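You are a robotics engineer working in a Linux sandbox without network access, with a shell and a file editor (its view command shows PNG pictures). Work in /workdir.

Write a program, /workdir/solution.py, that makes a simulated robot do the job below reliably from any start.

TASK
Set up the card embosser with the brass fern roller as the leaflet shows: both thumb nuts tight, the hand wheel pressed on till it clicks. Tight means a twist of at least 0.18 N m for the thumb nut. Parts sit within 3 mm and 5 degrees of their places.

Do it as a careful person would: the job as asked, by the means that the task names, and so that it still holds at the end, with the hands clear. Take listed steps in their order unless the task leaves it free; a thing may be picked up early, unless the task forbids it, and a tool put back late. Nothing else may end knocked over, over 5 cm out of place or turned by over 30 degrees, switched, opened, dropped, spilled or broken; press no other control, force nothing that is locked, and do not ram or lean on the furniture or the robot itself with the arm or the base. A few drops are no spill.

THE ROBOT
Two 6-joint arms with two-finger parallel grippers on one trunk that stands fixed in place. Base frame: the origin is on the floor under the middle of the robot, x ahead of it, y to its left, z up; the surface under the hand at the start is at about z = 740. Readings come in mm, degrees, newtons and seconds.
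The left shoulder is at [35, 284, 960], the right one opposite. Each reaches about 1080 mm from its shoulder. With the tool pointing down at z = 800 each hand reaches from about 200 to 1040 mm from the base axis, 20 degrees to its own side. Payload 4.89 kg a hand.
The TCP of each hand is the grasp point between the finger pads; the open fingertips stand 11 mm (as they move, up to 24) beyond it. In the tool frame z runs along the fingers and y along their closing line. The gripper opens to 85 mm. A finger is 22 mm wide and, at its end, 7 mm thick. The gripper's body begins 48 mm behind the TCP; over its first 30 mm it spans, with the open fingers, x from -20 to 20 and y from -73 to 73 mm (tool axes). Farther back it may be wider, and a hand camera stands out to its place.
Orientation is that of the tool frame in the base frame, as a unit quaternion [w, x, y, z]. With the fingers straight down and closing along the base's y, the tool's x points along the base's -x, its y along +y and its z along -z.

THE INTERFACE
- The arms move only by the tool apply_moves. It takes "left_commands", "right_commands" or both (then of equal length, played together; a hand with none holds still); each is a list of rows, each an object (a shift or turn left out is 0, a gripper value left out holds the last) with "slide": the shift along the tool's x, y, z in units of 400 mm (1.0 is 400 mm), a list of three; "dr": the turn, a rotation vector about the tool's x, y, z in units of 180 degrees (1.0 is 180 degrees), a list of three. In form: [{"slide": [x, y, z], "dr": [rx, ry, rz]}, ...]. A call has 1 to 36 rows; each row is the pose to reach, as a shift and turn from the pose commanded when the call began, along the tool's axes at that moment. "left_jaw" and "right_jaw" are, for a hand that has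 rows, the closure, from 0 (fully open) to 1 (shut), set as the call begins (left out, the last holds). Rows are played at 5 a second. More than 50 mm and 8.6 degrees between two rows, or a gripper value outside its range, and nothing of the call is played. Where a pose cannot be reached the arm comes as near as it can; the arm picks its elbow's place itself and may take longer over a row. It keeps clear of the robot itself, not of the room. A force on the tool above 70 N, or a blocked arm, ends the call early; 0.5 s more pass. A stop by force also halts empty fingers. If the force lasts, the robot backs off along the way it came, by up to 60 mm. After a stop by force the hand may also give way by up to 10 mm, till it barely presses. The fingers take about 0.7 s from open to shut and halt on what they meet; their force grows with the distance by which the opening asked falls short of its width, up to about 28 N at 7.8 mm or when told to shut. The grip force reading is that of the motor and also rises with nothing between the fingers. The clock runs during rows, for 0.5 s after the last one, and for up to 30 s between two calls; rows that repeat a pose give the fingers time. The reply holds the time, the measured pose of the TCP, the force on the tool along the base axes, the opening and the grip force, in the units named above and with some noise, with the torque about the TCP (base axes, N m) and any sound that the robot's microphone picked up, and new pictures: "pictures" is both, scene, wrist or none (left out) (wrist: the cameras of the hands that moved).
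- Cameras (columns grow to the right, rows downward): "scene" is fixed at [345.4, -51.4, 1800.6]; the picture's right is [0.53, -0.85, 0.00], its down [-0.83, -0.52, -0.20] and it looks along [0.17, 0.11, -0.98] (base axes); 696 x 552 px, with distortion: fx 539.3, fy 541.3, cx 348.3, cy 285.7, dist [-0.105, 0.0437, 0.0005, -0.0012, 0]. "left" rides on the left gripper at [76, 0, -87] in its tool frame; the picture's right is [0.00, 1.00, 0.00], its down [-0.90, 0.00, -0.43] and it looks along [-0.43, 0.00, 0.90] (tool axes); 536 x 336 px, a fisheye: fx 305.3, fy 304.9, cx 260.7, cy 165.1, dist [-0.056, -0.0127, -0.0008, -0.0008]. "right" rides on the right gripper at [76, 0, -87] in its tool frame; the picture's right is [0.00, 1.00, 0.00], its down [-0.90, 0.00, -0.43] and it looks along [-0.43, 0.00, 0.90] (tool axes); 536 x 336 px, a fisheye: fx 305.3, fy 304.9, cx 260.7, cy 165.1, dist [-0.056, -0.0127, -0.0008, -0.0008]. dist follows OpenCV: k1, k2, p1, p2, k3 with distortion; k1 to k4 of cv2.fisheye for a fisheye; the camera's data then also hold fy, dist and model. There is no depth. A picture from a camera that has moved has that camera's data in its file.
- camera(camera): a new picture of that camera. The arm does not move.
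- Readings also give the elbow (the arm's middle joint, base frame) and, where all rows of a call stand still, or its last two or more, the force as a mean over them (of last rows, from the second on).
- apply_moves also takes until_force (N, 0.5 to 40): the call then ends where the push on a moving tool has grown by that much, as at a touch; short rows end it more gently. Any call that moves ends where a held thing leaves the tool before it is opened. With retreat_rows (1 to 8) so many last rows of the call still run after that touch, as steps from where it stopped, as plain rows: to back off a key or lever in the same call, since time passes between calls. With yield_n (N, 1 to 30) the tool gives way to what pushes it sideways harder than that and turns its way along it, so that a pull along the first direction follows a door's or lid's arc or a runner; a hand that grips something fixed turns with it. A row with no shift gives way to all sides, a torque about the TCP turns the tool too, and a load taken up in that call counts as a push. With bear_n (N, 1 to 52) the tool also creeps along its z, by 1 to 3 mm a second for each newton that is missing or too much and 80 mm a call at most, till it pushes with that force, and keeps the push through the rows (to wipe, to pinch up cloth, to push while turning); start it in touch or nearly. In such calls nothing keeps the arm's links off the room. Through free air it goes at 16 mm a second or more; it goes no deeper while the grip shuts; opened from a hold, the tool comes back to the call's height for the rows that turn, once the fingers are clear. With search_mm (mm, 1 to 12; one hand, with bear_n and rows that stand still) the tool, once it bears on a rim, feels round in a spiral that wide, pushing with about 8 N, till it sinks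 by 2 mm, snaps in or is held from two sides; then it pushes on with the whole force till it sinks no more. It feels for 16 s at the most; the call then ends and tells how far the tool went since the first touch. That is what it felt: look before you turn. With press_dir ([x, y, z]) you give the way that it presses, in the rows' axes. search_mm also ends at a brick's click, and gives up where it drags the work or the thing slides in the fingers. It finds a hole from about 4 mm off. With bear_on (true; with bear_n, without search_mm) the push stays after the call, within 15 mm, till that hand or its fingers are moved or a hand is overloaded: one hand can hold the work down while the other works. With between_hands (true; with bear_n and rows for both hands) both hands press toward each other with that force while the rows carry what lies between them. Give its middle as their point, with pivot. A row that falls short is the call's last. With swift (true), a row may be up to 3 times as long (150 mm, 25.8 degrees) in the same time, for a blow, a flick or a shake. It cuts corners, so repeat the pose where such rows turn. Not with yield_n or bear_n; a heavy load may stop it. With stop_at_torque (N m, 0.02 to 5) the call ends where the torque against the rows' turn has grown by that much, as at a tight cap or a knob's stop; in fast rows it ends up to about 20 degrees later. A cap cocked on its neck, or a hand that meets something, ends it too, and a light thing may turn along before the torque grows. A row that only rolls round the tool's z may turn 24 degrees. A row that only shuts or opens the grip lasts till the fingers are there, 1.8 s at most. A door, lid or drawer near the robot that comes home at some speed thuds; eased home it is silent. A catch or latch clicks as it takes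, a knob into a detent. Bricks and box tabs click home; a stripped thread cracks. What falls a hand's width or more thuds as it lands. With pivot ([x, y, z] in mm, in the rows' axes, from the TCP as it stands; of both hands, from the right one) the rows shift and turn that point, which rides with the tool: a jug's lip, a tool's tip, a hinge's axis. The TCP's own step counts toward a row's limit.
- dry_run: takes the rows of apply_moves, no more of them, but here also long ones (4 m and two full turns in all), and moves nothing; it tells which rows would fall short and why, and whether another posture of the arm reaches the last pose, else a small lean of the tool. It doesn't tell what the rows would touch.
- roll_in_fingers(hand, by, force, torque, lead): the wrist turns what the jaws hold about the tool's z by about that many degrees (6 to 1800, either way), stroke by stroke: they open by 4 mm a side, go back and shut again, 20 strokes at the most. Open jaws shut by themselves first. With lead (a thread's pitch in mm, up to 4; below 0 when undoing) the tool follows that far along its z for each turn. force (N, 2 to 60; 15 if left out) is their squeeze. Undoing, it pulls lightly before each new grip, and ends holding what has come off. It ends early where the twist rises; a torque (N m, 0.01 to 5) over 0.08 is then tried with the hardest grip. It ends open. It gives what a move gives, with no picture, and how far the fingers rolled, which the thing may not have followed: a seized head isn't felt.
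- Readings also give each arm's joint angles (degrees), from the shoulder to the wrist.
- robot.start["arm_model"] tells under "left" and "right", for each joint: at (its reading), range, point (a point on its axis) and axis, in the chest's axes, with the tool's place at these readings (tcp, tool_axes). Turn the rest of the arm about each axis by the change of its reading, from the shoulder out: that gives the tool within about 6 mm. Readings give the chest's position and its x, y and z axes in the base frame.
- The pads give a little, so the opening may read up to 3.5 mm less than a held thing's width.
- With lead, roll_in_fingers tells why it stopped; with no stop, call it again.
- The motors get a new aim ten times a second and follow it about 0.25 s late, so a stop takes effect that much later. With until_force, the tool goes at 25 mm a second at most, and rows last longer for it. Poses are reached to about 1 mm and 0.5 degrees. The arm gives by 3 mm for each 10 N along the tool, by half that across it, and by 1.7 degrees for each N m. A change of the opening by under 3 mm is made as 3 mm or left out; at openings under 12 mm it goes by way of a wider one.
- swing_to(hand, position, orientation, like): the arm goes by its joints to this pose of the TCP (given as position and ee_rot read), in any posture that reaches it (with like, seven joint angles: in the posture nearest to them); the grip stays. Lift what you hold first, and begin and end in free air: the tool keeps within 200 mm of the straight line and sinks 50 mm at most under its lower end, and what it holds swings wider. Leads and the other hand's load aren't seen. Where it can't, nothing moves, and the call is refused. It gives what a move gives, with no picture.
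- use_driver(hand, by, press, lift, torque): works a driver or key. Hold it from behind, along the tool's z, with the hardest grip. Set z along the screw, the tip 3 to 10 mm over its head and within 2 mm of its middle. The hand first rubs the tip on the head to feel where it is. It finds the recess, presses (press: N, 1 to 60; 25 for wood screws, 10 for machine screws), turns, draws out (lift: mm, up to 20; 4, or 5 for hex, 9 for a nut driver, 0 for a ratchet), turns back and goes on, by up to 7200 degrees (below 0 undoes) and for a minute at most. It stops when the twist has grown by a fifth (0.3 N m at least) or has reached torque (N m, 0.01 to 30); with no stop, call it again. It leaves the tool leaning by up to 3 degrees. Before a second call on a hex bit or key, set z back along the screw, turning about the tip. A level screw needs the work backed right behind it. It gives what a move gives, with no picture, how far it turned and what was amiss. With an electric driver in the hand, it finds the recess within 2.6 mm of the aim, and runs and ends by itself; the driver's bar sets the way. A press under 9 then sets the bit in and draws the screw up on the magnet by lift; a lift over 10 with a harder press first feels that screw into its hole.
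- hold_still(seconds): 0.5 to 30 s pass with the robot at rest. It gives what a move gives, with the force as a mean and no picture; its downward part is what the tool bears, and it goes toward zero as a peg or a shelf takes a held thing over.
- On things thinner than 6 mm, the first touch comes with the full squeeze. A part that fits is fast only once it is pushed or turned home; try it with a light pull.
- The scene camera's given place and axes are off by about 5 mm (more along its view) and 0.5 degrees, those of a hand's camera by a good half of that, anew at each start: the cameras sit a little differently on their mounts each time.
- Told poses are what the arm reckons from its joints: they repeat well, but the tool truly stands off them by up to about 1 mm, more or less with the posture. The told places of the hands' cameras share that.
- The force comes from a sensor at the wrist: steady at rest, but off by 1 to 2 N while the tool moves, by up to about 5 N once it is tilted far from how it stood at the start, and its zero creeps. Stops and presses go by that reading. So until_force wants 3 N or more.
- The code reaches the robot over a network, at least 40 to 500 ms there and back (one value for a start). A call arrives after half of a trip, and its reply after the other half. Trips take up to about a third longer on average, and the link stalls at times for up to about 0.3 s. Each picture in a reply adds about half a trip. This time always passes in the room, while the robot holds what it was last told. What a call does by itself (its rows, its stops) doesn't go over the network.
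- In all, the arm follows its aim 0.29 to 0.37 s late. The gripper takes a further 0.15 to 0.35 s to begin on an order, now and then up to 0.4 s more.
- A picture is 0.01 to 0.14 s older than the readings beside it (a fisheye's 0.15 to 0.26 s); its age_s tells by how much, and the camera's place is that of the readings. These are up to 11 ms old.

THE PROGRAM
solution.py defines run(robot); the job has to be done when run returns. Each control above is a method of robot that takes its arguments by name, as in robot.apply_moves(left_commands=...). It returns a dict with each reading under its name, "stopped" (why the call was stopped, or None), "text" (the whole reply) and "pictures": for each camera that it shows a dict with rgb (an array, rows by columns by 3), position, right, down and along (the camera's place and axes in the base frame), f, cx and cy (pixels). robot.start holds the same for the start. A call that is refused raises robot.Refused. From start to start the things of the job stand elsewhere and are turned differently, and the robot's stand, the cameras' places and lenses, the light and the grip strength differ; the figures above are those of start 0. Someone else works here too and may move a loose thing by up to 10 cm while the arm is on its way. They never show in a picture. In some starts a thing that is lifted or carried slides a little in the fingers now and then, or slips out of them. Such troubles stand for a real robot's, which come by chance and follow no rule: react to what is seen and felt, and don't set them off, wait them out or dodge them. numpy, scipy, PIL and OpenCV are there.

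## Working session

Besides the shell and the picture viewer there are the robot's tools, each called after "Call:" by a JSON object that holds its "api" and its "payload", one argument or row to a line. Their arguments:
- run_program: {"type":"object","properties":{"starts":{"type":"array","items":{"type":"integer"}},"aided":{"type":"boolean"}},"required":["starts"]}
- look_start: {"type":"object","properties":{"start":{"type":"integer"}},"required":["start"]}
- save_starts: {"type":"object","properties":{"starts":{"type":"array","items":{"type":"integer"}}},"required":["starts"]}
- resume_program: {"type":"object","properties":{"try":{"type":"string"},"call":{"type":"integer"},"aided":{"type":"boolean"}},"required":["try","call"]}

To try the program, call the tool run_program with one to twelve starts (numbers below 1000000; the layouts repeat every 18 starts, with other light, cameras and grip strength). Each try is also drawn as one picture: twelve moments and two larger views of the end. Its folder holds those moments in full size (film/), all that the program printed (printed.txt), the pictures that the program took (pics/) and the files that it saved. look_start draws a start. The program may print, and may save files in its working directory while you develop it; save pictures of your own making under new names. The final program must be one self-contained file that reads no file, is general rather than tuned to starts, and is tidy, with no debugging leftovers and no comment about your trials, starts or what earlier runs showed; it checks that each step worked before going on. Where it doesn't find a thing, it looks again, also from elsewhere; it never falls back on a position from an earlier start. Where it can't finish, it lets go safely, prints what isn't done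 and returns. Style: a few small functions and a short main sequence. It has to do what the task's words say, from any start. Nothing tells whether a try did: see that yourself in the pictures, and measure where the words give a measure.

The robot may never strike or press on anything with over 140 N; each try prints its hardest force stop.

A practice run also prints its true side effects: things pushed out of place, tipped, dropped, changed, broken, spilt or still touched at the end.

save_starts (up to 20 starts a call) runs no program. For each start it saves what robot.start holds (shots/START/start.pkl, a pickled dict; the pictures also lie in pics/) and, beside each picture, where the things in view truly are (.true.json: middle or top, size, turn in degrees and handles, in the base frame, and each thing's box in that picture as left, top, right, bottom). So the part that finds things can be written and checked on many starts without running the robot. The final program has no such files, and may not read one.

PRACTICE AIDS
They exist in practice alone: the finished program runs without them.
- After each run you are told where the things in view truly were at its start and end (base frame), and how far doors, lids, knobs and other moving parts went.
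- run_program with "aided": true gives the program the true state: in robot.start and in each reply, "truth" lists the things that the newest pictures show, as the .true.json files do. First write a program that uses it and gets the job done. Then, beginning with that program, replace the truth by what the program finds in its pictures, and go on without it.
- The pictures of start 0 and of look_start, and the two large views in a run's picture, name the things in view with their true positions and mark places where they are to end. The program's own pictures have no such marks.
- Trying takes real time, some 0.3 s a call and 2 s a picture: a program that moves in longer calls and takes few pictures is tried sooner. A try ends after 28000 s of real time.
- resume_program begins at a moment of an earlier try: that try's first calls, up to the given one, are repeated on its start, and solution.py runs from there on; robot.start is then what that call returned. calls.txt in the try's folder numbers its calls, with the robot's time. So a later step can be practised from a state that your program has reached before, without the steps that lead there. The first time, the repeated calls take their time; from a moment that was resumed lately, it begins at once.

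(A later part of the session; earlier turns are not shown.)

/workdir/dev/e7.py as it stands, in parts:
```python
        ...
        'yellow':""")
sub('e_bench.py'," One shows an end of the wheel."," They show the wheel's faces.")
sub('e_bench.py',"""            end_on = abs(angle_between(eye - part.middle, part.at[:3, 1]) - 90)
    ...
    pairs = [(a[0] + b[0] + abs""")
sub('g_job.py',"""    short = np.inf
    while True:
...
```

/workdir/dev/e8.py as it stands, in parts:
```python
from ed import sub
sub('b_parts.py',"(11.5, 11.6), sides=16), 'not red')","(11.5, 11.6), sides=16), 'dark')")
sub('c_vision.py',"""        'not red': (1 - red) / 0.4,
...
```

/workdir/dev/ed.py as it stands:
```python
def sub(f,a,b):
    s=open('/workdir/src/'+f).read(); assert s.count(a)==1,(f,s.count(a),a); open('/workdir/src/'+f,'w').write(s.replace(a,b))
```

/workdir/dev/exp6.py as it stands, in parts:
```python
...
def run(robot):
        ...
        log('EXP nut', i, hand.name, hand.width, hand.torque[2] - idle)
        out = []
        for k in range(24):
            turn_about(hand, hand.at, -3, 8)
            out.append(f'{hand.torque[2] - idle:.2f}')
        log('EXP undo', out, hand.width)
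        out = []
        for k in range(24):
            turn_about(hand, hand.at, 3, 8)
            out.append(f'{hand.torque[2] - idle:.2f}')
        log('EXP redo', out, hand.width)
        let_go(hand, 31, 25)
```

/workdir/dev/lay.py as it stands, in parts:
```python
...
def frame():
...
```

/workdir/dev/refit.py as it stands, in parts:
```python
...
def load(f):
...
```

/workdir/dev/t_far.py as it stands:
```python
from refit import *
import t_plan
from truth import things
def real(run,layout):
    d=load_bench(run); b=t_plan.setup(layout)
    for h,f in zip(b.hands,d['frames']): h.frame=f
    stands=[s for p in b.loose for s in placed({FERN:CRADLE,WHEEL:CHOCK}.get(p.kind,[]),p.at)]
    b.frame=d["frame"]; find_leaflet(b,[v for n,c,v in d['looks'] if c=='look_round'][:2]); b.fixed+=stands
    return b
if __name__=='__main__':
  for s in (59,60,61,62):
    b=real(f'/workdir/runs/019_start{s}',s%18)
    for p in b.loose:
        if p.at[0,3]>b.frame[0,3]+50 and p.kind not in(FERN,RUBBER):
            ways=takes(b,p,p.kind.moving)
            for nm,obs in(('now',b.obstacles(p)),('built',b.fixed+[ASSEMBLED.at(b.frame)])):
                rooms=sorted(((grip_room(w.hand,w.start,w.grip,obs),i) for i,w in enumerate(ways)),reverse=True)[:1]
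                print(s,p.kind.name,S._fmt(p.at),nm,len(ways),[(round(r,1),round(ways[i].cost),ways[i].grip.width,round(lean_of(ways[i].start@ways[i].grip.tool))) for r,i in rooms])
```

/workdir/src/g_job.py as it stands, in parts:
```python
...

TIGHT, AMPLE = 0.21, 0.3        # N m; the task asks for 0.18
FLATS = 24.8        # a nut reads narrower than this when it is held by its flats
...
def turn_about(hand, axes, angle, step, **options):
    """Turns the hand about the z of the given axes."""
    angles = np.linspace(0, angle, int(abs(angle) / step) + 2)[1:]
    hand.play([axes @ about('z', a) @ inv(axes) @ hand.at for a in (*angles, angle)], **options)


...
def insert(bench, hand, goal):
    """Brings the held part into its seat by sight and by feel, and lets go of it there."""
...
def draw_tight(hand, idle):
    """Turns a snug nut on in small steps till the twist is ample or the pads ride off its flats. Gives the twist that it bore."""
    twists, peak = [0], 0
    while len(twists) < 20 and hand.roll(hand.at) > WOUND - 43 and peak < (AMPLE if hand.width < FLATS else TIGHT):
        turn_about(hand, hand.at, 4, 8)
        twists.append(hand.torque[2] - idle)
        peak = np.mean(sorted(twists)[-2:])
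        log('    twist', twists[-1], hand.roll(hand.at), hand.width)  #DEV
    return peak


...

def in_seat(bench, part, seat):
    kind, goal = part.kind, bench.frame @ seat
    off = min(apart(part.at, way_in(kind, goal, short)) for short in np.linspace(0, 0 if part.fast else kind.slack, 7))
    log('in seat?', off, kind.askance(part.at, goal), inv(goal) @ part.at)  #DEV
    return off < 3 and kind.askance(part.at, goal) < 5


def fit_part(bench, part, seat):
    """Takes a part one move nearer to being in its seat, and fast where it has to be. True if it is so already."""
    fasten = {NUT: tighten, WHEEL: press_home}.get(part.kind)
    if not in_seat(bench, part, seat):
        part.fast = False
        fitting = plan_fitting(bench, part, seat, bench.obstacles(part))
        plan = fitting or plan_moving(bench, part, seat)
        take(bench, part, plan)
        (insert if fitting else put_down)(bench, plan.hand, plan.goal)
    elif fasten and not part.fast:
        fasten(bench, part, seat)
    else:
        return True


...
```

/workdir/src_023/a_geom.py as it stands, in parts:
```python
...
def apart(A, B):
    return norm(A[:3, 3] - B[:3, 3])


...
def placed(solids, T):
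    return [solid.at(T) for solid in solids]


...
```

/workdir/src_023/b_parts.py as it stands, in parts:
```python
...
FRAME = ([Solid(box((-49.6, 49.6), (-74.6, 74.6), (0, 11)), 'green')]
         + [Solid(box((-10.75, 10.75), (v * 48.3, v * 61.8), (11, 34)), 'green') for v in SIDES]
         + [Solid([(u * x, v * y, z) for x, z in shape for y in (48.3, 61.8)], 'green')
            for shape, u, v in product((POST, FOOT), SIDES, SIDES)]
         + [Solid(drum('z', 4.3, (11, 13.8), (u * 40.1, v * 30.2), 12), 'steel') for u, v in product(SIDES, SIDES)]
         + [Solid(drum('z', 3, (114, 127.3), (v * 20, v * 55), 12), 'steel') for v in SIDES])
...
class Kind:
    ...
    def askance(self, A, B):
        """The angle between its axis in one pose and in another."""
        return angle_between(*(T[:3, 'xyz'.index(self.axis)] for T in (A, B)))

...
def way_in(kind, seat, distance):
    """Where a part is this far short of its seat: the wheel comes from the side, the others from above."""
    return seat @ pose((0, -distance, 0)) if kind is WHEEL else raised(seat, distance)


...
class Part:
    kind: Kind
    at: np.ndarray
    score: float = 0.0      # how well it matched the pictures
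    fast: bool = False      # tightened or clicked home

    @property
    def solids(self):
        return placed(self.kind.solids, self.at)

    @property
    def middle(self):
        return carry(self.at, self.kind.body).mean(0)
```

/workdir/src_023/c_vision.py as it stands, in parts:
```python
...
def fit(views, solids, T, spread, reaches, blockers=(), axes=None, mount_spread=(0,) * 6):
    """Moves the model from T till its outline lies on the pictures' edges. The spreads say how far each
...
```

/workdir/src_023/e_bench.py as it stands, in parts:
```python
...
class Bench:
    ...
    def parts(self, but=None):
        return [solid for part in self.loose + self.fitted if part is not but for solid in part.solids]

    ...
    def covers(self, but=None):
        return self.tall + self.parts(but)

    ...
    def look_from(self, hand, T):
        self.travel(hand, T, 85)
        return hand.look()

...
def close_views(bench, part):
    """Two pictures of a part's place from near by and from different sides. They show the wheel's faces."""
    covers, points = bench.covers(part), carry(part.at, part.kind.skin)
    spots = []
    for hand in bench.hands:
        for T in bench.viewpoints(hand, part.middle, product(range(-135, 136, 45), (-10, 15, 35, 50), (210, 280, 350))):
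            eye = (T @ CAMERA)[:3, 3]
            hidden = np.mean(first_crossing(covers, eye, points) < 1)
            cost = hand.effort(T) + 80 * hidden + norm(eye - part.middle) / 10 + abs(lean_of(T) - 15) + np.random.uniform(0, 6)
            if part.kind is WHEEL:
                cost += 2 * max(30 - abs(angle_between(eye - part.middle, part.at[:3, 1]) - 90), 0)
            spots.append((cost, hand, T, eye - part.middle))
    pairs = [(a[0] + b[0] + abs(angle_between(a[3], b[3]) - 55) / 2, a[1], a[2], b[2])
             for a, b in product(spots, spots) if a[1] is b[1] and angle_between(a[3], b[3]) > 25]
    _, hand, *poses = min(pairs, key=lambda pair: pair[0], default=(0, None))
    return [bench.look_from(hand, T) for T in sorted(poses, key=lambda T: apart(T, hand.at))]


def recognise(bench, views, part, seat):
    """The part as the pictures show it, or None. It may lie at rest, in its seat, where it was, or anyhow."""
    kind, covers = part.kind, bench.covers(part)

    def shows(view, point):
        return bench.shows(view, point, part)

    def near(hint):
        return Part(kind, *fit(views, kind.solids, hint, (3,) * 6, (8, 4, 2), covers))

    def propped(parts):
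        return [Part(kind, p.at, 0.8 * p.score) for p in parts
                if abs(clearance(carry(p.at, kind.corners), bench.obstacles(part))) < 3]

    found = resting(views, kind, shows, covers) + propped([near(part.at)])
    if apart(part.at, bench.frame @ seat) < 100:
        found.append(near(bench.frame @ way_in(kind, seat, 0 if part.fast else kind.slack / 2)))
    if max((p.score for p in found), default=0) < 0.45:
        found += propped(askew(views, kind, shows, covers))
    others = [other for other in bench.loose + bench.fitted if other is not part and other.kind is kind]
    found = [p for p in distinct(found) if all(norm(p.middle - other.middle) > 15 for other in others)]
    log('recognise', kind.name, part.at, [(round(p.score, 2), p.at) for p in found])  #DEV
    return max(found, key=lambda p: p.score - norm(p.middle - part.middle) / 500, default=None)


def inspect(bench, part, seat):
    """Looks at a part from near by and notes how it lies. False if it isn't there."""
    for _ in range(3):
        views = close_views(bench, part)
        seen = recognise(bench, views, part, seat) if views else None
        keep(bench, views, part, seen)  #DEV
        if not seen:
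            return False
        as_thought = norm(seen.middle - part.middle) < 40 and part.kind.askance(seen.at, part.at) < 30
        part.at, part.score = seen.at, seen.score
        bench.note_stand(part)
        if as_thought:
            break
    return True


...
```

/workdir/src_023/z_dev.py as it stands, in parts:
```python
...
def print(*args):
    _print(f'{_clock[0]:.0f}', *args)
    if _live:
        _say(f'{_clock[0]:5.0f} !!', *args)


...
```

```bash
cd /workdir && cat dev/v12.py; python3 dev/v12.py runs/026_start116/k012_inspect.pkl runs/026_start116/k016_inspect.pkl runs/026_start116/k008_inspect.pkl
```

```text
from refit import *
ims=[]
for f in sys.argv[1:]:
    d=load(f)
    if 'kind' in d:
        T=d['seen'][0] if d['seen'] else d['at']; so=d['part'].kind.solids; bl=d['bench'].covers()
    else: T=d['result'][0]; so=d['solids']; bl=d['blockers']
    for v in d['views']:
        ims.append(crop(v,so,T,bl,scale=3,pad=25))
grid(ims,3,'/workdir/pics/a.png')
```

View /workdir/pics/a.png

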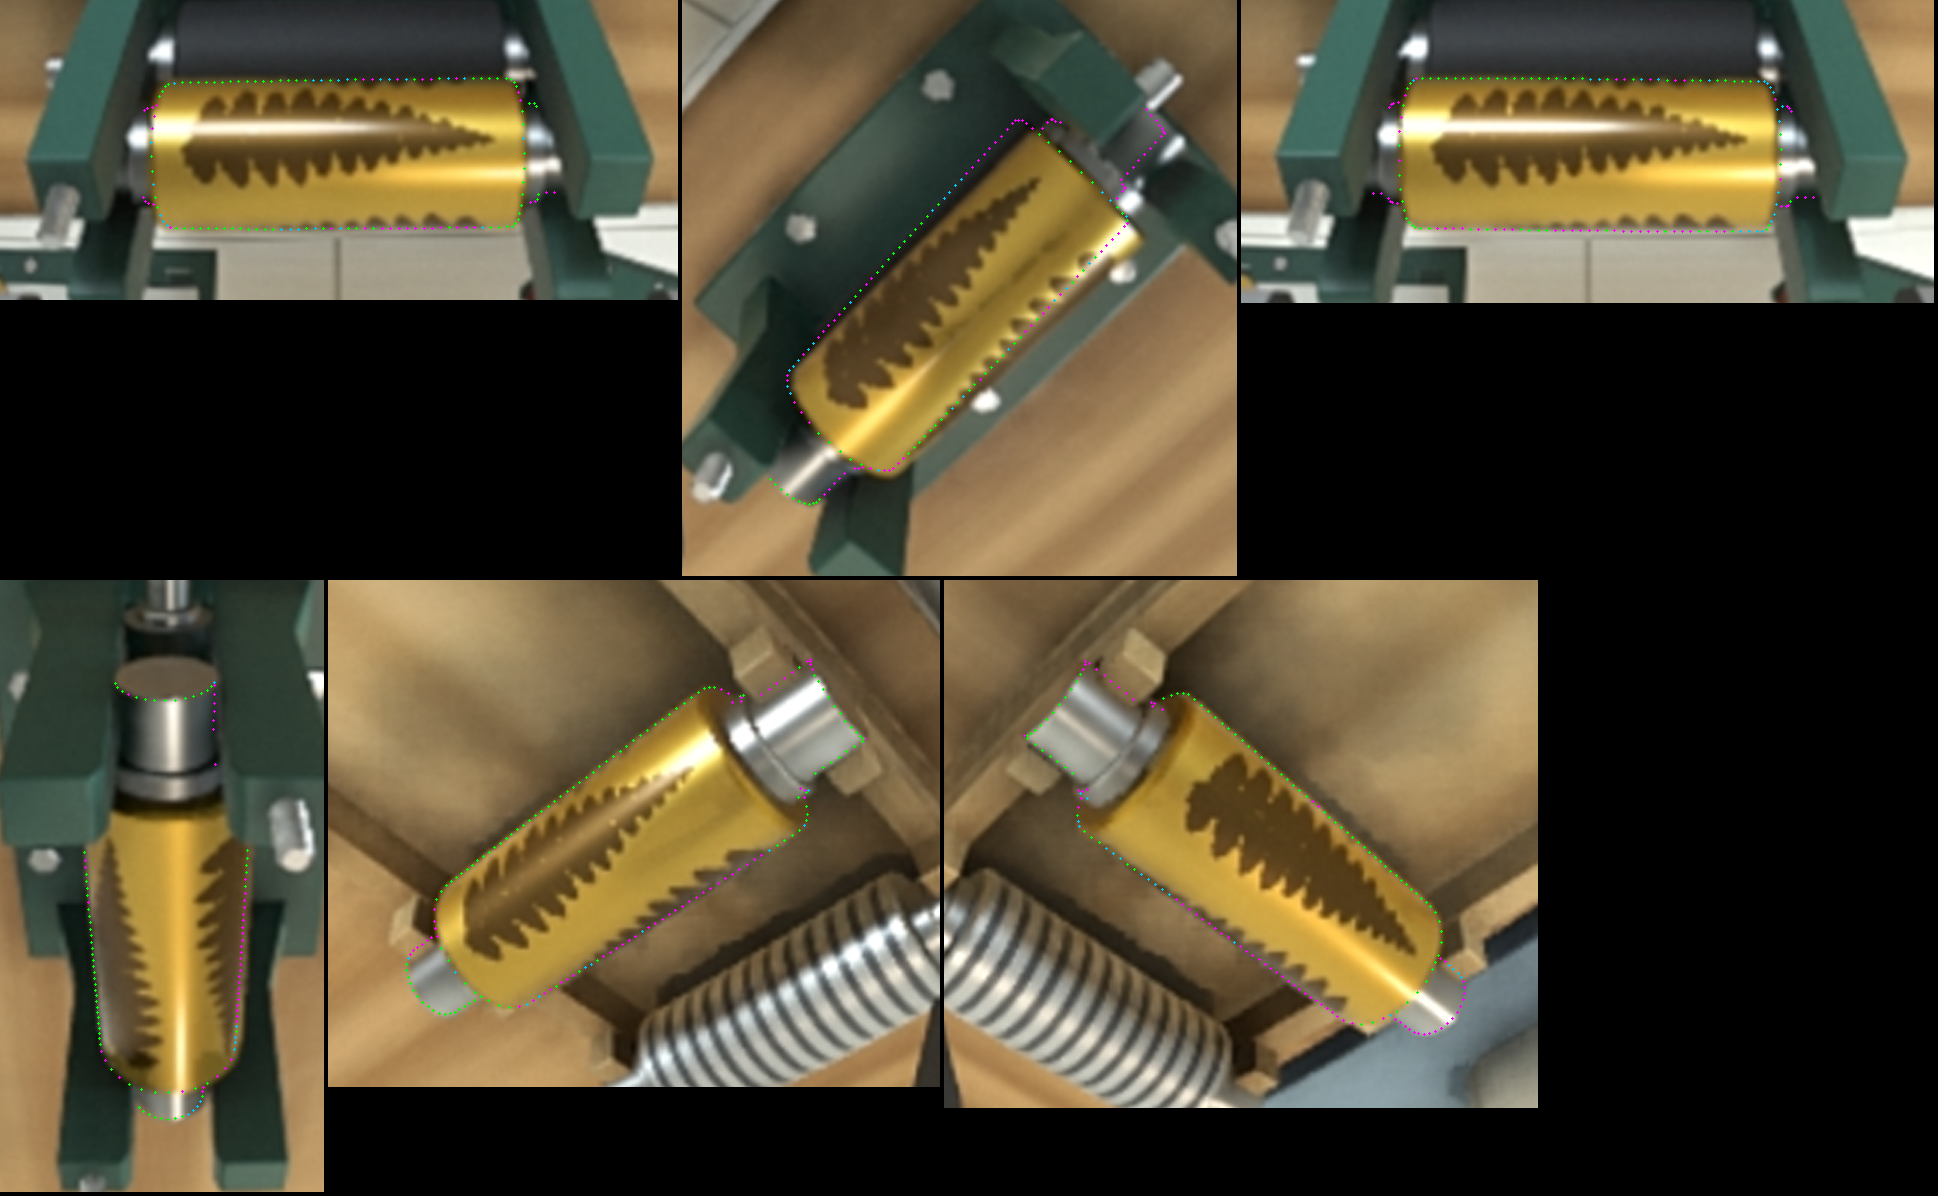

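```bash
cd /workdir && cat dev/v14.py; cat dev/refit.py | head -70
```

```text
from refit import *
import collections,re
res=collections.defaultdict(list)
for f in sorted(sum((glob.glob('/workdir/runs/'+a+'_inspect.pkl') for a in sys.argv[2:]),[])):
    d=load(f)
    if not re.search(sys.argv[1],d['kind']) or not d['seen']: continue
    r=recognise(d['bench'],d['views'],d['part'],d['seat'])
    if not r: print(f[14:32],'LOST',S._fmt(d['seen'])); continue
    res[d['kind']].append((round(d['seen'][1],2),round(r.score,2)))
    if apart(r.at,d['seen'][0])>2 or r.kind.askance(r.at,d['seen'][0])>5: print(f[14:32],d['kind'],S._fmt(d['seen']),'->',S._fmt((r.at,r.score)))
for k,v in res.items(): v=np.array(v); print(k,len(v),'min',v.min(0),'p10',np.percentile(v,10,axis=0).round(2),'mean',v.mean(0).round(2))
import sys, pickle, glob, cv2, numpy as np
sys.path.insert(0,'/workdir')
import solution as S
from solution import *
from builtins import print
K={k.name:k for k,_ in STEPS}
def sol(ds):
    out=[]
    for d in ds:
        s=Solid.__new__(Solid); s.__dict__=d; out.append(s)
    return out
def load(f):
    d=pickle.load(open(f,'rb'))
    d['views']=[View(v[0],v[1],v[2],sol(v[3])) if len(v)==4 else View(v[0],np.array(v[0]['position'])-((0.9,0.6,-0.15) if v[1][0,3]>1 or 'k002' in f else (-0.4,-0.35,0.9)),v[1],sol(v[2])) for v in d['views']]
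    for k in('solids','blockers','tall'):
        if k in d: d[k]=sol(d[k])
    if 'kind' in d:
        b=Bench.__new__(Bench); b.frame=d['frame']; b.tall=d['tall']; b.fixed=sol(d['fixed']) if 'fixed' in d else [TABLE_TOP]+b.tall
        b.stands={}; b.loose=[Part(K[n],T) for n,T in d['loose']]; b.fitted=[Part(K[n],T) for n,T in d['fitted']]
        d['bench']=b; d['part']=Part(K[d['kind']],d['at']); d['seat']=STEPS[min(len(b.fitted),7)][1]
    return d
def overlay(view, solids, T, blockers=(), scale=2, reach=2, marks=True):
    image = cv2.resize(view.lens['rgb'], None, fx=scale, fy=scale, interpolation=cv2.INTER_CUBIC)[..., ::-1].copy()
    if not marks: return image
    C, local = inv(view.at) @ T, placed([*blockers,*view.fingers], inv(T))
    points, paints, edge, normal = edges_near(view, solids, C, reach, local)
    px=view.pixels(carry(C, points)); miss = abs(((px - edge) * normal).sum(1))
    for p, m, n in zip((px + 0.5) * scale - 0.5, miss, normal):
        cv2.circle(image, tuple(int(round(v)) for v in p), 1, (255,0,255) if not n.any() else (0, 255, 0) if m < 1 else (255, 200, 0), -1)
    return image
def crop(view,solids,T,blockers=(),scale=5,pad=14,reach=2,marks=True,flip=True):
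    im=overlay(view,solids,T,blockers,scale,reach,marks)
    px=view.pixels(carry(inv(view.at)@T,np.vstack([s.points for s in solids])))
    a=np.maximum(px.min(0)-pad,0).astype(int)*scale; b=(px.max(0)+pad).astype(int)*scale
    im=im[a[1]:b[1],a[0]:b[0]]
    return im
def row(ims,out=None):
    h=max(i.shape[0] for i in ims)
    im=np.hstack([np.pad(i,((0,h-i.shape[0]),(0,4),(0,0))) for i in ims])
    if out: cv2.imwrite(out,im)
    return im
def grid(ims,cols,out):
    rows=[row(ims[i:i+cols]) for i in range(0,len(ims),cols)]
    w=max(r.shape[1] for r in rows)
    cv2.imwrite(out,np.vstack([np.pad(r,((0,4),(0,w-r.shape[1]),(0,0))) for r in rows]))


def load_bench(run):
    d=pickle.load(open(run+'/bench.pkl','rb'))
    d['mount']=dict(zip(('left','right'),d['mounts']))
    d['looks']=[(n,c,View(v[0],v[1],d['mount'][n],sol(v[3]))) for n,c,v in d['looks']]
    d['tall']=sol(d['tall']); d['fixed']=sol(d['fixed'])
    return d
```

```bash
cd /workdir && cat > dev/v15.py <<'EOF'
"""seat checks: wide against narrow search"""
from refit import *
import collections,re
from multiprocessing import Pool
def one(f):
    d=load(f); p=d['part']; b=d['bench']; kind=p.kind; seat=d['seat']
    if not d['seen'] or apart(p.at,b.frame@seat)>10: return None
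    out=[]
    for sp,re_ in (((3,)*6,(8,4,2)),((3,)*6,(3,2)),((2,)*6,(4,2,2))):
        hint=b.frame@way_in(kind,seat,kind.slack/2)
        r=[fit(d['views'],kind.solids,h,sp,re_,b.covers(p)) for h in (hint,p.at)]
        T,s=max(r,key=lambda x:x[1])
        goal=b.frame@seat
        off=min(apart(T,way_in(kind,goal,x)) for x in np.linspace(0,kind.slack,7))
        out.append((s,off,kind.askance(T,goal)))
    return f[14:32],kind.name,out
if __name__=='__main__':
    fs=sorted(sum((glob.glob('/workdir/runs/'+a+'_inspect.pkl') for a in sys.argv[1:]),[]))
    R=[r for r in Pool(8).map(one,fs) if r]
    by=collections.defaultdict(list)
    for f,k,o in R:
        o=o+[max(o[:2]),max(o[0],o[2])]
        by[k].append(o)
        if max(x[1] for x in o)>2 or max(x[2] for x in o)>3.5: print(f,k,np.round(o,2).tolist())
    for k,v in by.items():
        v=np.array(v); print(k,len(v)); print('  score min',v[:,:,0].min(0).round(2),'mean',v[:,:,0].mean(0).round(2),' off mean',v[:,:,1].mean(0).round(2),'max',v[:,:,1].max(0).round(2),'ang max',v[:,:,2].max(0).round(1))
EOF
nproc; time python3 dev/v15.py '02[136]*/k*'
```

```text
2
021_start87/k007_i rubber roller [[0.57, 2.99, 0.93], [0.55, 2.98, 0.91], [0.59, 2.97, 0.91], [0.57, 2.99, 0.93], [0.59, 2.97, 0.91]]
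021_start87/k012_i fern roller [[0.54, 3.28, 0.41], [0.53, 3.1, 0.38], [0.53, 3.09, 0.35], [0.54, 3.28, 0.41], [0.54, 3.28, 0.41]]
021_start87/k016_i fern roller [[0.52, 3.12, 0.56], [0.57, 3.24, 0.53], [0.58, 3.17, 0.54], [0.57, 3.24, 0.53], [0.58, 3.17, 0.54]]
021_start87/k020_i fern roller [[0.45, 3.19, 0.53], [0.51, 3.14, 0.49], [0.49, 3.2, 0.48], [0.51, 3.14, 0.49], [0.49, 3.2, 0.48]]
021_start87/k026_i fern roller [[0.43, 3.29, 0.34], [0.46, 3.33, 0.31], [0.46, 3.32, 0.33], [0.46, 3.33, 0.31], [0.46, 3.32, 0.33]]
021_start87/k030_i fern roller [[0.62, 3.08, 0.42], [0.6, 3.06, 0.44], [0.59, 3.15, 0.49], [0.62, 3.08, 0.42], [0.62, 3.08, 0.42]]
021_start87/k034_i fern roller [[0.62, 2.74, 0.69], [0.63, 2.73, 0.72], [0.62, 2.75, 0.77], [0.63, 2.73, 0.72], [0.62, 2.75, 0.77]]
021_start87/k041_i pressure block [[0.92, 2.79, 0.53], [0.89, 2.8, 0.48], [0.91, 2.82, 0.43], [0.92, 2.79, 0.53], [0.92, 2.79, 0.53]]
021_start87/k046_i pressure block [[0.89, 2.9, 0.79], [0.9, 2.93, 0.88], [0.93, 2.88, 0.74], [0.9, 2.93, 0.88], [0.93, 2.88, 0.74]]
021_start87/k051_i bridge plate [[0.7, 2.61, 0.15], [0.73, 2.67, 0.07], [0.71, 2.66, 0.08], [0.73, 2.67, 0.07], [0.71, 2.66, 0.08]]
021_start92/k017_i pressure block [[0.76, 2.08, 1.65], [0.78, 1.98, 1.26], [0.76, 1.93, 1.33], [0.78, 1.98, 1.26], [0.76, 2.08, 1.65]]
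023_start81/k023_i pressure block [[0.8, 1.77, 3.6], [0.87, 0.62, 1.02], [0.87, 0.65, 1.03], [0.87, 0.62, 1.02], [0.87, 0.65, 1.03]]
026_start110/k007_ rubber roller [[0.73, 2.08, 0.48], [0.71, 1.94, 0.52], [0.74, 2.02, 0.54], [0.73, 2.08, 0.48], [0.74, 2.02, 0.54]]
026_start110/k017_ pressure block [[0.93, 2.61, 1.0], [0.87, 2.75, 1.3], [0.87, 2.71, 1.24], [0.93, 2.61, 1.0], [0.93, 2.61, 1.0]]
026_start110/k027_ bridge plate [[0.65, 2.53, 0.3], [0.67, 2.54, 0.36], [0.66, 2.54, 0.35], [0.67, 2.54, 0.36], [0.66, 2.54, 0.35]]
026_start110/k032_ thumb nut [[0.94, 2.11, 1.16], [0.95, 2.11, 1.6], [0.93, 1.94, 0.61], [0.95, 2.11, 1.6], [0.94, 2.11, 1.16]]
026_start110/k033_ thumb nut [[0.89, 2.15, 0.46], [0.9, 2.11, 1.0], [0.9, 2.11, 0.37], [0.9, 2.11, 1.0], [0.9, 2.11, 0.37]]
026_start113/k032_ fern roller [[0.36, 2.33, 3.28], [0.43, 0.6, 0.16], [0.43, 0.63, 0.21], [0.43, 0.6, 0.16], [0.43, 0.63, 0.21]]
026_start116/k012_ fern roller [[0.37, 3.52, 2.81], [0.35, 0.29, 0.23], [0.39, 3.11, 1.12], [0.37, 3.52, 2.81], [0.39, 3.11, 1.12]]
026_start116/k026_ pressure block [[0.91, 2.07, 0.66], [0.92, 2.14, 0.53], [0.91, 2.1, 0.72], [0.92, 2.14, 0.53], [0.91, 2.1, 0.72]]
026_start118/k022_ pressure block [[0.86, 2.24, 1.83], [0.87, 2.24, 1.97], [0.85, 2.17, 1.44], [0.87, 2.24, 1.97], [0.86, 2.24, 1.83]]
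026_start124/k024_ pressure block [[0.96, 1.96, 3.6], [0.96, 1.92, 3.77], [0.96, 1.94, 3.55], [0.96, 1.96, 3.6], [0.96, 1.96, 3.6]]
rubber roller 29
  score min [0.46 0.46 0.45 0.46 0.46] mean [0.62 0.62 0.62 0.63 0.63]  off mean [1.07 1.07 1.07 1.08 1.07] max [2.99 2.98 2.97 2.99 2.97] ang max [1.  1.1 1.  1.1 1. ]
fern roller 34
  score min [0.36 0.35 0.39 0.37 0.39] mean [0.53 0.54 0.53 0.55 0.54]  off mean [1.6  1.38 1.52 1.5  1.48] max [3.52 3.33 3.32 3.52 3.32] ang max [3.3 0.9 1.1 2.8 1.1]
pressure block 58
  score min [0.76 0.78 0.76 0.78 0.76] mean [0.89 0.89 0.89 0.9  0.9 ]  off mean [1.1  1.08 1.05 1.08 1.07] max [2.9  2.93 2.88 2.93 2.88] ang max [3.6 3.8 3.5 3.6 3.6]
bridge plate 29
  score min [0.55 0.6  0.6  0.6  0.6 ] mean [0.72 0.72 0.72 0.72 0.72]  off mean [1.01 0.99 0.99 0.99 0.99] max [2.61 2.67 2.66 2.67 2.66] ang max [1.1 1.2 1.1 1.1 1.1]
thumb nut 104
  score min [0.84 0.71 0.85 0.86 0.86] mean [0.92 0.92 0.92 0.93 0.93]  off mean [0.72 0.72 0.69 0.73 0.71] max [2.15 2.11 2.11 2.11 2.11] ang max [2.4 3.  1.9 3.  2.4]
hand wheel 52
  score min [0.72 0.71 0.73 0.72 0.73] mean [0.82 0.82 0.82 0.83 0.83]  off mean [0.73 0.72 0.71 0.72 0.72] max [1.21 1.16 1.21 1.18 1.21] ang max [1.3 1.5 1.4 1.3 1.3]
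real	0m51.077s
user	1m37.707s
sys	0m3.030s
```

```bash
cd /workdir && grep -E "calibrated|in seat\? [0-3]\." runs/026_start110/log.txt | cut -c1-200; cat > dev/v16.py <<'EOF'
"""seat checks relative to the frame in the same pictures"""
from refit import *
import collections,re
from multiprocessing import Pool
def one(f):
    d=load(f); p=d['part']; b=d['bench']; kind=p.kind; seat=d['seat']
    if not d['seen'] or apart(p.at,b.frame@seat)>10: return None
    out=[]
    for sp in (None,(1,1,1,0,0,0.1),(2,2,2,0,0,0.2)):
        frame,fs=(b.frame,0) if sp is None else fit(d['views'],FRAME,b.frame,sp,(4,3,2),b.parts(p)+placed(kind.solids,p.at))
        hint=frame@way_in(kind,seat,kind.slack/2)
        r=[fit(d['views'],kind.solids,h,(3,)*6,re_,b.covers(p)) for h,re_ in ((hint,(8,4,2)),(frame@inv(b.frame)@p.at,(3,2)))]
        T,s=max(r[0],(r[1][0],r[1][1]+0.05),key=lambda x:x[1])
        goal=frame@seat
        off=min(apart(T,way_in(kind,goal,x)) for x in np.linspace(0,kind.slack,7))
        out.append((s,off,kind.askance(T,goal),fs))
    return f[14:32],kind.name,out
if __name__=='__main__':
    fs=sorted(sum((glob.glob('/workdir/runs/'+a+'_inspect.pkl') for a in sys.argv[1:]),[]))
    R=[r for r in Pool(2).map(one,fs) if r]
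    by=collections.defaultdict(list)
    for f,k,o in R:
        by[k].append(o)
        if max(x[1] for x in o)>2 or max(x[2] for x in o)>3.5: print(f,k,np.round(o,2).tolist())
    for k,v in by.items():
        v=np.array(v); print(k,len(v)); print('  score min',v[:,:,0].min(0).round(2),'frame min',v[:,:,3].min(0).round(2),' off mean',v[:,:,1].mean(0).round(2),'max',v[:,:,1].max(0).round(2),'ang max',v[:,:,2].max(0).round(1))
EOF
time python3 dev/v16.py '02[136]*/k*'
```

```text
   [k001_calibrate]    39 calibrated left 5 0.79 <785.6 74.2 740.0 | 0.0 0.0 -0.3> <0.1 -32.9 -108.3 | 0.1 0.2 -0.1>
   [k002_calibrate]    62 calibrated right 4 0.67 <784.4 76.0 740.0 | 0.0 0.0 0.1> <-0.5 -32.8 -113.2 | -0.1 0.4 -0.0>
   [k007_inspect]   119 in seat? 2.08 0.48 <1.1 -1.8 -0.1 | -0.5 0.1 -0.1>
   [k012_inspect]   168 in seat? 1.87 0.89 <0.7 -1.6 -0.7 | -0.8 -2.6 -0.3>
   [k017_inspect]   213 in seat? 2.61 1.12 <1.5 -2.1 -0.1 | -1.1 -0.1 -1.0>
   [k022_inspect]   263 in seat? 0.58 0.90 <-0.2 -0.5 0.1 | -0.9 -0.1 -0.6>
   [k027_inspect]   317 in seat? 2.51 0.28 <1.4 -2.1 -0.0 | -0.2 -0.2 -0.1>
   [k032_inspect]   398 in seat? 2.11 1.16 <1.3 -1.6 4.3 | -0.0 -1.2 3.6>
   [k033_inspect]   507 in seat? 2.11 0.57 <1.4 -1.6 -0.0 | 0.1 -0.5 -3.1>
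   [k038_inspect]   588 in seat? 1.93 1.13 <0.9 -1.6 4.4 | -0.9 -0.7 3.1>
   [k039_inspect]   707 in seat? 0.26 0.58 <-0.2 0.1 -0.2 | 0.2 -0.5 7.6>
   [k045_inspect]   764 in seat? 0.13 0.57 <0.0 -1.4 -0.1 | -0.5 -1.1 0.2>
   [k046_inspect]   790 in seat? 0.56 0.93 <-0.1 0.2 0.5 | -0.7 -0.7 0.6>
021_start77/k073_i thumb nut [[0.96, 0.42, 0.91, 0.0], [0.91, 2.54, 1.16, 0.32], [0.91, 2.7, 1.2, 0.36]]
021_start77/k074_i thumb nut [[0.91, 0.67, 1.34, 0.0], [0.93, 2.79, 0.7, 0.31], [0.93, 3.29, 1.02, 0.34]]
021_start87/k007_i rubber roller [[0.6, 2.99, 0.91, 0.0], [0.56, 0.47, 0.83, 0.68], [0.55, 0.55, 0.76, 0.7]]
021_start87/k012_i fern roller [[0.57, 3.3, 0.36, 0.0], [0.54, 0.45, 0.13, 0.74], [0.56, 2.17, 0.35, 0.76]]
021_start87/k016_i fern roller [[0.62, 3.24, 0.53, 0.0], [0.58, 0.98, 0.5, 0.76], [0.57, 0.89, 0.46, 0.77]]
021_start87/k020_i fern roller [[0.56, 3.14, 0.49, 0.0], [0.45, 0.8, 0.69, 0.64], [0.5, 0.47, 0.38, 0.65]]
021_start87/k026_i fern roller [[0.51, 3.33, 0.31, 0.0], [0.43, 0.43, 0.3, 0.64], [0.41, 0.32, 0.34, 0.64]]
021_start87/k030_i fern roller [[0.65, 3.14, 0.5, 0.0], [0.57, 0.55, 0.27, 0.74], [0.57, 0.46, 0.16, 0.74]]
021_start87/k034_i fern roller [[0.62, 2.74, 0.69, 0.0], [0.59, 0.41, 0.47, 0.73], [0.6, 0.42, 0.35, 0.73]]
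021_start87/k041_i pressure block [[0.92, 2.81, 0.46, 0.0], [0.87, 0.65, 0.31, 0.79], [0.87, 0.61, 0.34, 0.81]]
021_start87/k046_i pressure block [[0.94, 2.91, 0.85, 0.0], [0.94, 0.66, 0.67, 0.82], [0.93, 0.75, 0.69, 0.82]]
021_start87/k051_i bridge plate [[0.78, 2.67, 0.07, 0.0], [0.68, 0.82, 0.1, 0.74], [0.68, 0.78, 0.08, 0.74]]
021_start92/k017_i pressure block [[0.81, 2.17, 1.66, 0.0], [0.78, 0.46, 1.13, 0.72], [0.82, 0.35, 1.24, 0.72]]
021_start92/k028_i bridge plate [[0.72, 1.92, 0.8, 0.0], [0.63, 2.79, 0.95, 0.38], [0.63, 2.85, 0.81, 0.39]]
023_start83/k032_i bridge plate [[0.78, 1.0, 0.59, 0.0], [0.76, 2.98, 0.61, 0.4], [0.75, 3.01, 0.6, 0.41]]
023_start85/k042_i thumb nut [[0.96, 0.66, 1.87, 0.0], [0.91, 2.95, 1.81, 0.43], [0.92, 3.16, 1.92, 0.43]]
023_start86/k030_i bridge plate [[0.76, 0.53, 0.15, 0.0], [0.67, 2.63, 0.06, 0.38], [0.67, 2.68, 0.07, 0.39]]
023_start86/k041_i thumb nut [[0.99, 0.49, 0.78, 0.0], [1.0, 2.2, 1.23, 0.38], [1.0, 3.03, 1.33, 0.4]]
026_start110/k007_ rubber roller [[0.73, 2.08, 0.48, 0.0], [0.71, 0.61, 0.17, 0.72], [0.71, 0.62, 0.3, 0.72]]
026_start110/k017_ pressure block [[0.92, 2.75, 1.3, 0.0], [0.92, 0.24, 0.85, 0.79], [0.87, 0.43, 1.36, 0.8]]
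026_start110/k027_ bridge plate [[0.72, 2.54, 0.36, 0.0], [0.76, 1.05, 0.37, 0.41], [0.76, 1.14, 0.41, 0.41]]
026_start110/k032_ thumb nut [[0.97, 2.19, 1.53, 0.0], [0.99, 0.41, 1.24, 0.67], [1.0, 0.47, 1.25, 0.65]]
026_start110/k033_ thumb nut [[0.9, 2.3, 1.15, 0.0], [0.89, 0.39, 0.61, 0.75], [0.89, 0.61, 0.4, 0.73]]
026_start113/k050_ bridge plate [[0.72, 0.27, 1.17, 0.0], [0.59, 2.64, 1.18, 0.38], [0.6, 2.66, 1.12, 0.38]]
026_start116/k026_ pressure block [[0.91, 2.07, 1.0, 0.0], [0.91, 1.95, 0.89, 0.67], [0.91, 1.94, 0.58, 0.67]]
026_start116/k031_ bridge plate [[0.77, 0.57, 0.85, 0.0], [0.69, 1.57, 0.77, 0.32], [0.65, 2.65, 0.88, 0.37]]
026_start118/k022_ pressure block [[0.9, 2.21, 1.72, 0.0], [0.92, 2.19, 1.93, 0.76], [0.92, 2.12, 1.87, 0.77]]
026_start124/k024_ pressure block [[0.98, 1.98, 3.71, 0.0], [0.99, 1.97, 3.77, 0.8], [0.97, 2.03, 3.87, 0.8]]
rubber roller 29
  score min [0.51 0.53 0.51] frame min [0.   0.57 0.57]  off mean [1.07 0.67 0.67] max [2.99 1.73 1.75] ang max [1.  0.9 1.1]
fern roller 34
  score min [0.4  0.41 0.38] frame min [0.   0.52 0.53]  off mean [1.41 0.75 0.8 ] max [3.33 1.42 2.17] ang max [0.9 1.4 1.3]
pressure block 58
  score min [0.81 0.78 0.82] frame min [0.   0.59 0.59]  off mean [1.08 0.7  0.7 ] max [2.91 2.19 2.12] ang max [3.7 3.8 3.9]
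bridge plate 29
  score min [0.63 0.57 0.6 ] frame min [0.   0.32 0.37]  off mean [0.99 1.05 1.15] max [2.67 2.98 3.01] ang max [1.2 1.2 1.2]
thumb nut 104
  score min [0.86 0.84 0.85] frame min [0.   0.31 0.34]  off mean [0.73 0.63 0.66] max [2.3  2.95 3.29] ang max [3.  2.8 3.2]
hand wheel 52
  score min [0.76 0.77 0.77] frame min [0.   0.35 0.35]  off mean [0.72 0.87 0.9 ] max [1.17 1.69 1.78] ang max [1.5 1.5 1.5]
real	1m38.051s
user	2m56.439s
sys	0m2.925s
```

```bash
cd /workdir && grep -H "Trying again" runs/*/printed.txt runs/*/log.txt 2>/dev/null | sed -E 's/^runs\/([0-9]+_start[0-9]+)[^T]*Trying again: /\1 /' | sort | uniq | grep -E "slipped|no longer" | cut -c1-120
```

```text
016_start36 the pressure block is no longer where it was.
016_start36 the thumb nut slipped out of the fingers.
020_start76 the bridge plate is no longer where it was.
020_start76 the bridge plate slipped out of the fingers.
021_start79 the thumb nut slipped out of the fingers.
021_start87 the thumb nut slipped out of the fingers.
021_start88 the thumb nut slipped out of the fingers.
023_start79 the pressure block slipped out of the fingers.
023_start83 the bridge plate slipped out of the fingers.
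023_start83 the pressure block is no longer where it was.
023_start84 the thumb nut slipped out of the fingers.
023_start86 the pressure block is no longer where it was.
023_start87 the pressure block slipped out of the fingers.
026_start112 the pressure block is no longer where it was.
026_start115 the pressure block is no longer where it was.
026_start116 the thumb nut slipped out of the fingers.
026_start118 the thumb nut is no longer where it was.
```

```bash
cd /workdir && python3 - <<'EOF'
import sys; sys.path.insert(0,'dev')
from ed import sub
sub('b_parts.py', """    fast: bool = False      # tightened or clicked home
""", """    fast: bool = False      # tightened or clicked home
    frame: np.ndarray = None    # the embosser's frame as reckoned by the hand that saw it last
""")
sub('e_bench.py', '''    """Two pictures of a part's place from near by and from different sides. They show the wheel's faces."""''',
 '''    """A hand and its two pictures of a part's place, from near by and from different sides. They show the wheel's faces."""''')
sub('e_bench.py', "    return [bench.look_from(hand, T) for T in sorted(poses", "    return hand, [bench.look_from(hand, T) for T in sorted(poses")
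sub('e_bench.py', '''    def near(hint):
        return Part(kind, *fit(views, kind.solids, hint, (3,) * 6, (8, 4, 2), covers))
''', '''    def near(hint, reaches=(8, 4, 2), bonus=0):
        at, score = fit(views, kind.solids, hint, (3,) * 6, reaches, covers)
        return Part(kind, at, score + bonus)
''')
sub('e_bench.py', '''    if apart(part.at, bench.frame @ seat) < 100:
        found.append(near(bench.frame @ way_in(kind, seat, 0 if part.fast else kind.slack / 2)))
''', '''    if apart(part.at, seat) < 100:
        seated = way_in(kind, seat, 0 if part.fast else kind.slack / 2)
        found += [near(seated), near(seated, (3, 2), 0.05)]     # a narrow search strays less
''')
sub('e_bench.py', '''        views = close_views(bench, part)
        seen = recognise(bench, views, part, seat) if views else None
''', '''        hand, views = close_views(bench, part)
        seen = recognise(bench, views, part, hand.frame @ seat) if views else None
''')
sub('e_bench.py', "        part.at, part.score = seen.at, seen.score\n", "        part.at, part.score, part.frame = seen.at, seen.score, hand.frame\n")
sub('g_job.py', '''def in_seat(bench, part, seat):
    kind, goal = part.kind, bench.frame @ seat
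''', '''def in_seat(part, seat):
    kind, goal = part.kind, part.frame @ seat
''')
sub('g_job.py', "if not in_seat(bench, part, seat):", "if not in_seat(part, seat):")
sub('g_job.py', "TIGHT, AMPLE = 0.21, 0.3 ", "TIGHT, AMPLE = 0.21, 0.28")
sub('g_job.py', "while len(twists) < 20 and", "while len(twists) < 26 and")
sub('g_job.py', "turn_about(hand, hand.at, 4, 8)", "turn_about(hand, hand.at, 3, 8)")
EOF
sed -i "s/d\['part'\],d\['seat'\])/d['part'],d['bench'].frame@d['seat'])/" dev/v14.py dev/v6.py; ./build.sh dev; python3 dev/v14.py 'fern|block' '026_start11[36]/k*'
```

```text
1476 ../solution.py
026_start113/k032_ fern roller (<836.3 -75.6 818.0 | 2.5 0.9 2.1>, 0.34) -> (<835.0 -75.9 819.5 | 0.4 -0.0 0.1>, 0.47)
026_start116/k012_ fern roller (<787.4 -24.7 817.0 | 2.3 -0.7 2.3>, 0.36) -> (<784.9 -25.0 819.9 | -0.4 0.8 0.1>, 0.40)
fern roller 5 min [0.34 0.4 ] p10 [0.35 0.43] mean [0.45 0.5 ]
pressure block 10 min [0.91 0.92] p10 [0.91 0.93] mean [0.94 0.96]
```

```bash
cd /workdir && for f in runs/0{20_start76,21_start79,21_start87,21_start88,23_start79,23_start83,23_start84,23_start87,26_start116}/log.txt; do echo "== $f"; grep -B5 -A2 "slipped" $f | grep -E "take|gripped|left the|slipped|recognise|hold" | cut -c1-170 | tail -5; done
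```

```text
== runs/020_start76/log.txt
   [k027_take]   334 take right bridge plate 0.96 <0.2 0.1 0.0 | 0.0 0.0 -0.0> tool <804.9 -294.9 775.6 | 87.1 -157.5 0.0> 0.00
  339   gripped <0.5 -0.0 -0.1 | 0.2 0.3 -0.3> 14.00 35.90 [-0.20 -0.30 1.00]
  340    stopped: stopped in row 4 (right hand): the held thing left the tool; the commanded pose is now the measured  
  340 !! Trying again: the bridge plate slipped out of the fingers.
  353 recognise bridge plate <805.0 -295.4 742.1 | 0.0 -0.3 -31.8> ((0.89, <805.4 -294.8 740.0 | 0.0 0.0 -32.0>))
== runs/021_start79/log.txt
 1224   gripped <-0.3 0.1 0.1 | -0.2 0.7 0.3> 25.50 27.90 [0.10 0.20 0.10]
 1231   gripped <-0.3 -0.4 -0.2 | 0.3 0.4 -0.3> 23.90 27.70 [-0.30 0.80 0.70]
 1232    stopped: stopped in row 4 (right hand): the held thing left the tool; the commanded pose is now the measured  
 1232 !! Trying again: the thumb nut slipped out of the fingers.
 1243 recognise thumb nut <623.2 -206.4 757.4 | -6.3 179.9 -0.5> ((0.88, <622.8 -207.0 754.0 | 178.4 -24.3 -0.0>))
== runs/021_start87/log.txt
 1252   gripped <0.6 0.5 -0.1 | -0.1 -0.0 -0.0> 24.00 44.80 [1.20 0.40 0.00]
 1254    stopped: stopped in row 4 (right hand): the held thing left the tool; the commanded pose is now the measured  
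 1254 !! Trying again: the thumb nut slipped out of the fingers.
 1265 recognise thumb nut <776.0 -105.9 742.6 | 0.1 0.0 6.4> ((0.88, <813.1 -135.8 752.4 | 179.7 10.4 0.0>))
   [k111_inspect]  1274 recognise thumb nut <813.1 -135.8 752.4 | 179.7 10.4 0.0> ((0.75, <813.2 -135.8 752.5 | 179.1 -17.7 -0.0>))
== runs/021_start88/log.txt
  514   gripped <-0.4 -0.1 -0.0 | 0.1 -0.1 0.1> 23.90 30.50 [0.50 -0.50 0.50]
  518    stopped: stopped in row 4 (right hand): the held thing left the tool; the commanded pose is now the measured  
  518 !! Trying again: the thumb nut slipped out of the fingers.
  531 recognise thumb nut <790.2 -296.0 742.6 | -0.0 -0.0 25.7> ((0.98, <784.9 -352.0 740.3 | 0.0 0.0 3.2>))
   [k036_inspect]   542 recognise thumb nut <784.9 -352.0 740.3 | 0.0 0.0 3.2> ((0.95, <784.8 -352.3 740.8 | 0.0 0.0 6.3>))
== runs/023_start79/log.txt
   [k019_take]   274 take right pressure block 1.00 <0.2 -0.1 0.0 | 0.0 0.0 0.1> tool <616.2 -410.2 775.3 | 2.6 180.0 0.0> 0.00
  279   gripped <0.1 0.2 -0.4 | 0.0 0.1 -0.2> 21.70 27.90 [0.10 0.20 0.40]
  283    stopped: stopped in row 9 (right hand): the held thing left the tool; the commanded pose is now the measured  thud
  283 !! Trying again: the pressure block slipped out of the fingers.
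  297 recognise pressure block <684.1 -161.0 736.8 | -0.1 0.1 -0.2> ((0.98, <675.7 -191.8 739.8 | 0.0 0.0 -0.5>))
== runs/023_start83/log.txt
   [k027_take]   326 take right bridge plate 0.94 <0.3 -0.2 0.0 | 0.0 0.0 -0.1> tool <690.5 -299.0 775.7 | 102.8 -147.8 0.0> 0.00
  331   gripped <-0.2 0.1 0.5 | 0.2 0.1 -0.0> 13.90 29.70 [-0.80 0.40 0.40]
  333    stopped: stopped in row 4 (right hand): the held thing left the tool; the commanded pose is now the measured  
  333 !! Trying again: the bridge plate slipped out of the fingers.
  346 recognise bridge plate <690.3 -298.9 742.1 | -0.0 -0.2 -20.4> ((0.93, <689.8 -298.4 740.0 | 0.0 0.0 -22.0>))
== runs/023_start84/log.txt
  510   gripped <-0.2 0.2 0.3 | -0.1 -0.1 -0.2> 26.10 45.00 [0.30 0.50 0.20]
  517   gripped <0.0 0.0 -0.5 | -0.1 -0.1 -0.2> 24.10 45.10 [0.40 0.60 0.00]
  518    stopped: stopped in row 4 (right hand): the held thing left the tool; the commanded pose is now the measured  
  518 !! Trying again: the thumb nut slipped out of the fingers.
  531 recognise thumb nut <653.5 -211.0 742.6 | 0.1 -0.0 -20.6> ((0.93, <653.4 -210.6 740.5 | 0.0 0.0 29.7>))
== runs/023_start87/log.txt
  242   gripped <0.5 -0.2 -0.2 | 0.1 -0.3 0.1> 21.20 44.70 [1.50 -0.10 0.70]
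  246    stopped: stopped in row 8 (right hand): the held thing left the tool; the commanded pose is now the measured  
  246 !! Trying again: the pressure block slipped out of the fingers.
  258 recognise pressure block <909.0 -129.1 736.8 | -0.8 2.5 39.3> ((0.91, <932.4 -178.8 739.8 | 0.0 0.0 54.0>))
   [k020_inspect]   271 recognise pressure block <932.4 -178.8 739.8 | 0.0 0.0 54.0> ((0.95, <932.5 -178.5 739.8 | 0.0 0.0 53.5>))
== runs/026_start116/log.txt
  530   gripped <0.1 0.0 0.6 | 0.0 0.0 -0.1> 24.00 26.50 [0.10 -0.10 0.20]
  534    stopped: stopped in row 7 (right hand): the held thing left the tool; the commanded pose is now the measured  
  534 !! Trying again: the thumb nut slipped out of the fingers.
  545 recognise thumb nut <889.7 -305.6 742.6 | -0.1 -0.5 24.3> ((0.95, <913.5 -348.9 740.5 | 0.0 0.0 -21.2>))
   [k040_inspect]   554 recognise thumb nut <913.5 -348.9 740.5 | 0.0 0.0 -21.2> ((0.96, <913.0 -348.8 740.5 | 0.0 0.0 31.0>))
```

```bash
cd /workdir && cat dev/t_flip.py; cat dev/t_plan2.py | head -60
```

```text
from t_far import *
from t_plan import step
b=real('/workdir/runs/021_start79',7)
for kind,seat in STEPS[:5]:
    part=min((p for p in b.loose if p.kind is kind),key=lambda p:apart(p.at,b.frame@seat)); part.at=b.frame@seat; b.loose.remove(part); b.fitted.append(part)
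for kind,seat,tilt,spin in ((NUT,STEPS[5][1],180,0),(NUT,STEPS[6][1],90,0),(BLOCK,STEPS[2][1],180,0),(BLOCK,STEPS[2][1],90,0),(BLOCK,STEPS[2][1],90,90),(WHEEL,STEPS[7][1],90,0),(WHEEL,STEPS[7][1],-90,0)):
  for xy,yaw in (((-60,-180),20),((-100,10),110),((120,-330),200)):
    bb=copy.copy(b); bb.loose=list(b.loose); bb.fitted=list(b.fitted)[:2 if kind is BLOCK else 5]
    part=Part(kind,pose((*(b.frame[:2,3]+xy),740),(0,0,yaw))@kind.lying(tilt,spin)); bb.loose=[p for p in bb.loose if p.kind is not kind]+[part]
    for h in b.hands: h.load=None; h.at=h.home
    try: print(kind.name,tilt,spin,xy,' | '.join(' '.join(x.split()[i] for i in(0,1,4,5)) for x in step(bb,part,seat) if 'fasten' not in x))
    except Trouble as e: print(kind.name,tilt,spin,xy,'TROUBLE',e)
from t_far import *
from t_plan import step,stats
RUNS={}
for r in sorted(glob.glob('/workdir/runs/*/bench.pkl')):
    if int(r.split('/')[-2][:3])>=19: RUNS[int(r.split('start')[1].split('/')[0])%18]=r[:-10]
for s in map(int,sys.argv[1:]):
    b=real(RUNS[s],s) if s in RUNS else t_plan.setup(s); print('layout',s,s in RUNS)
    for part in b.loose:
        if hemmed_in(b,part):
            try:
                p=plan_moving(b,part,dict(STEPS)[part.kind]); h,g=p.hand,p.grip; T=p.start@g.tool
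                print('   early',part.kind.name,h.name,round(g.width,1),'room',round(grip_room(h,p.start,g,b.obstacles(part)),1),T[:3,2].round(2),T[:3,1].round(2),S._fmt(inv(b.frame)@p.goal))
                close_views(b,part); b.travel(h,backed(T,STAND_OFF),g.opening); h.at=raised(T,LIFT); h.load=part; h.hold=inv(g.tool); h.width=g.width
                b.travel(h,raised(p.goal,25)@g.tool); h.load=None; part.at=p.goal
            except Trouble as e: print('   early',part.kind.name,'TROUBLE',e)
    for kind,seat in STEPS:
        part=min((p for p in b.loose if p.kind is kind),key=lambda p:apart(p.at,b.frame@seat))
        try:
            o=step(b,part,seat)
            if 'MOVE' in o[0] or kind is WHEEL or int(o[0].split('room')[1].split()[0])<4: print('  ',kind.name[:6],' | '.join(x for x in o if 'fasten' not in x))
        except Trouble as e:
            print('  ',kind.name,'TROUBLE',e)
            for h in b.hands: h.load=None; h.at=h.home
            part.at=b.frame@seat; b.loose.remove(part); b.fitted.append(part)
```

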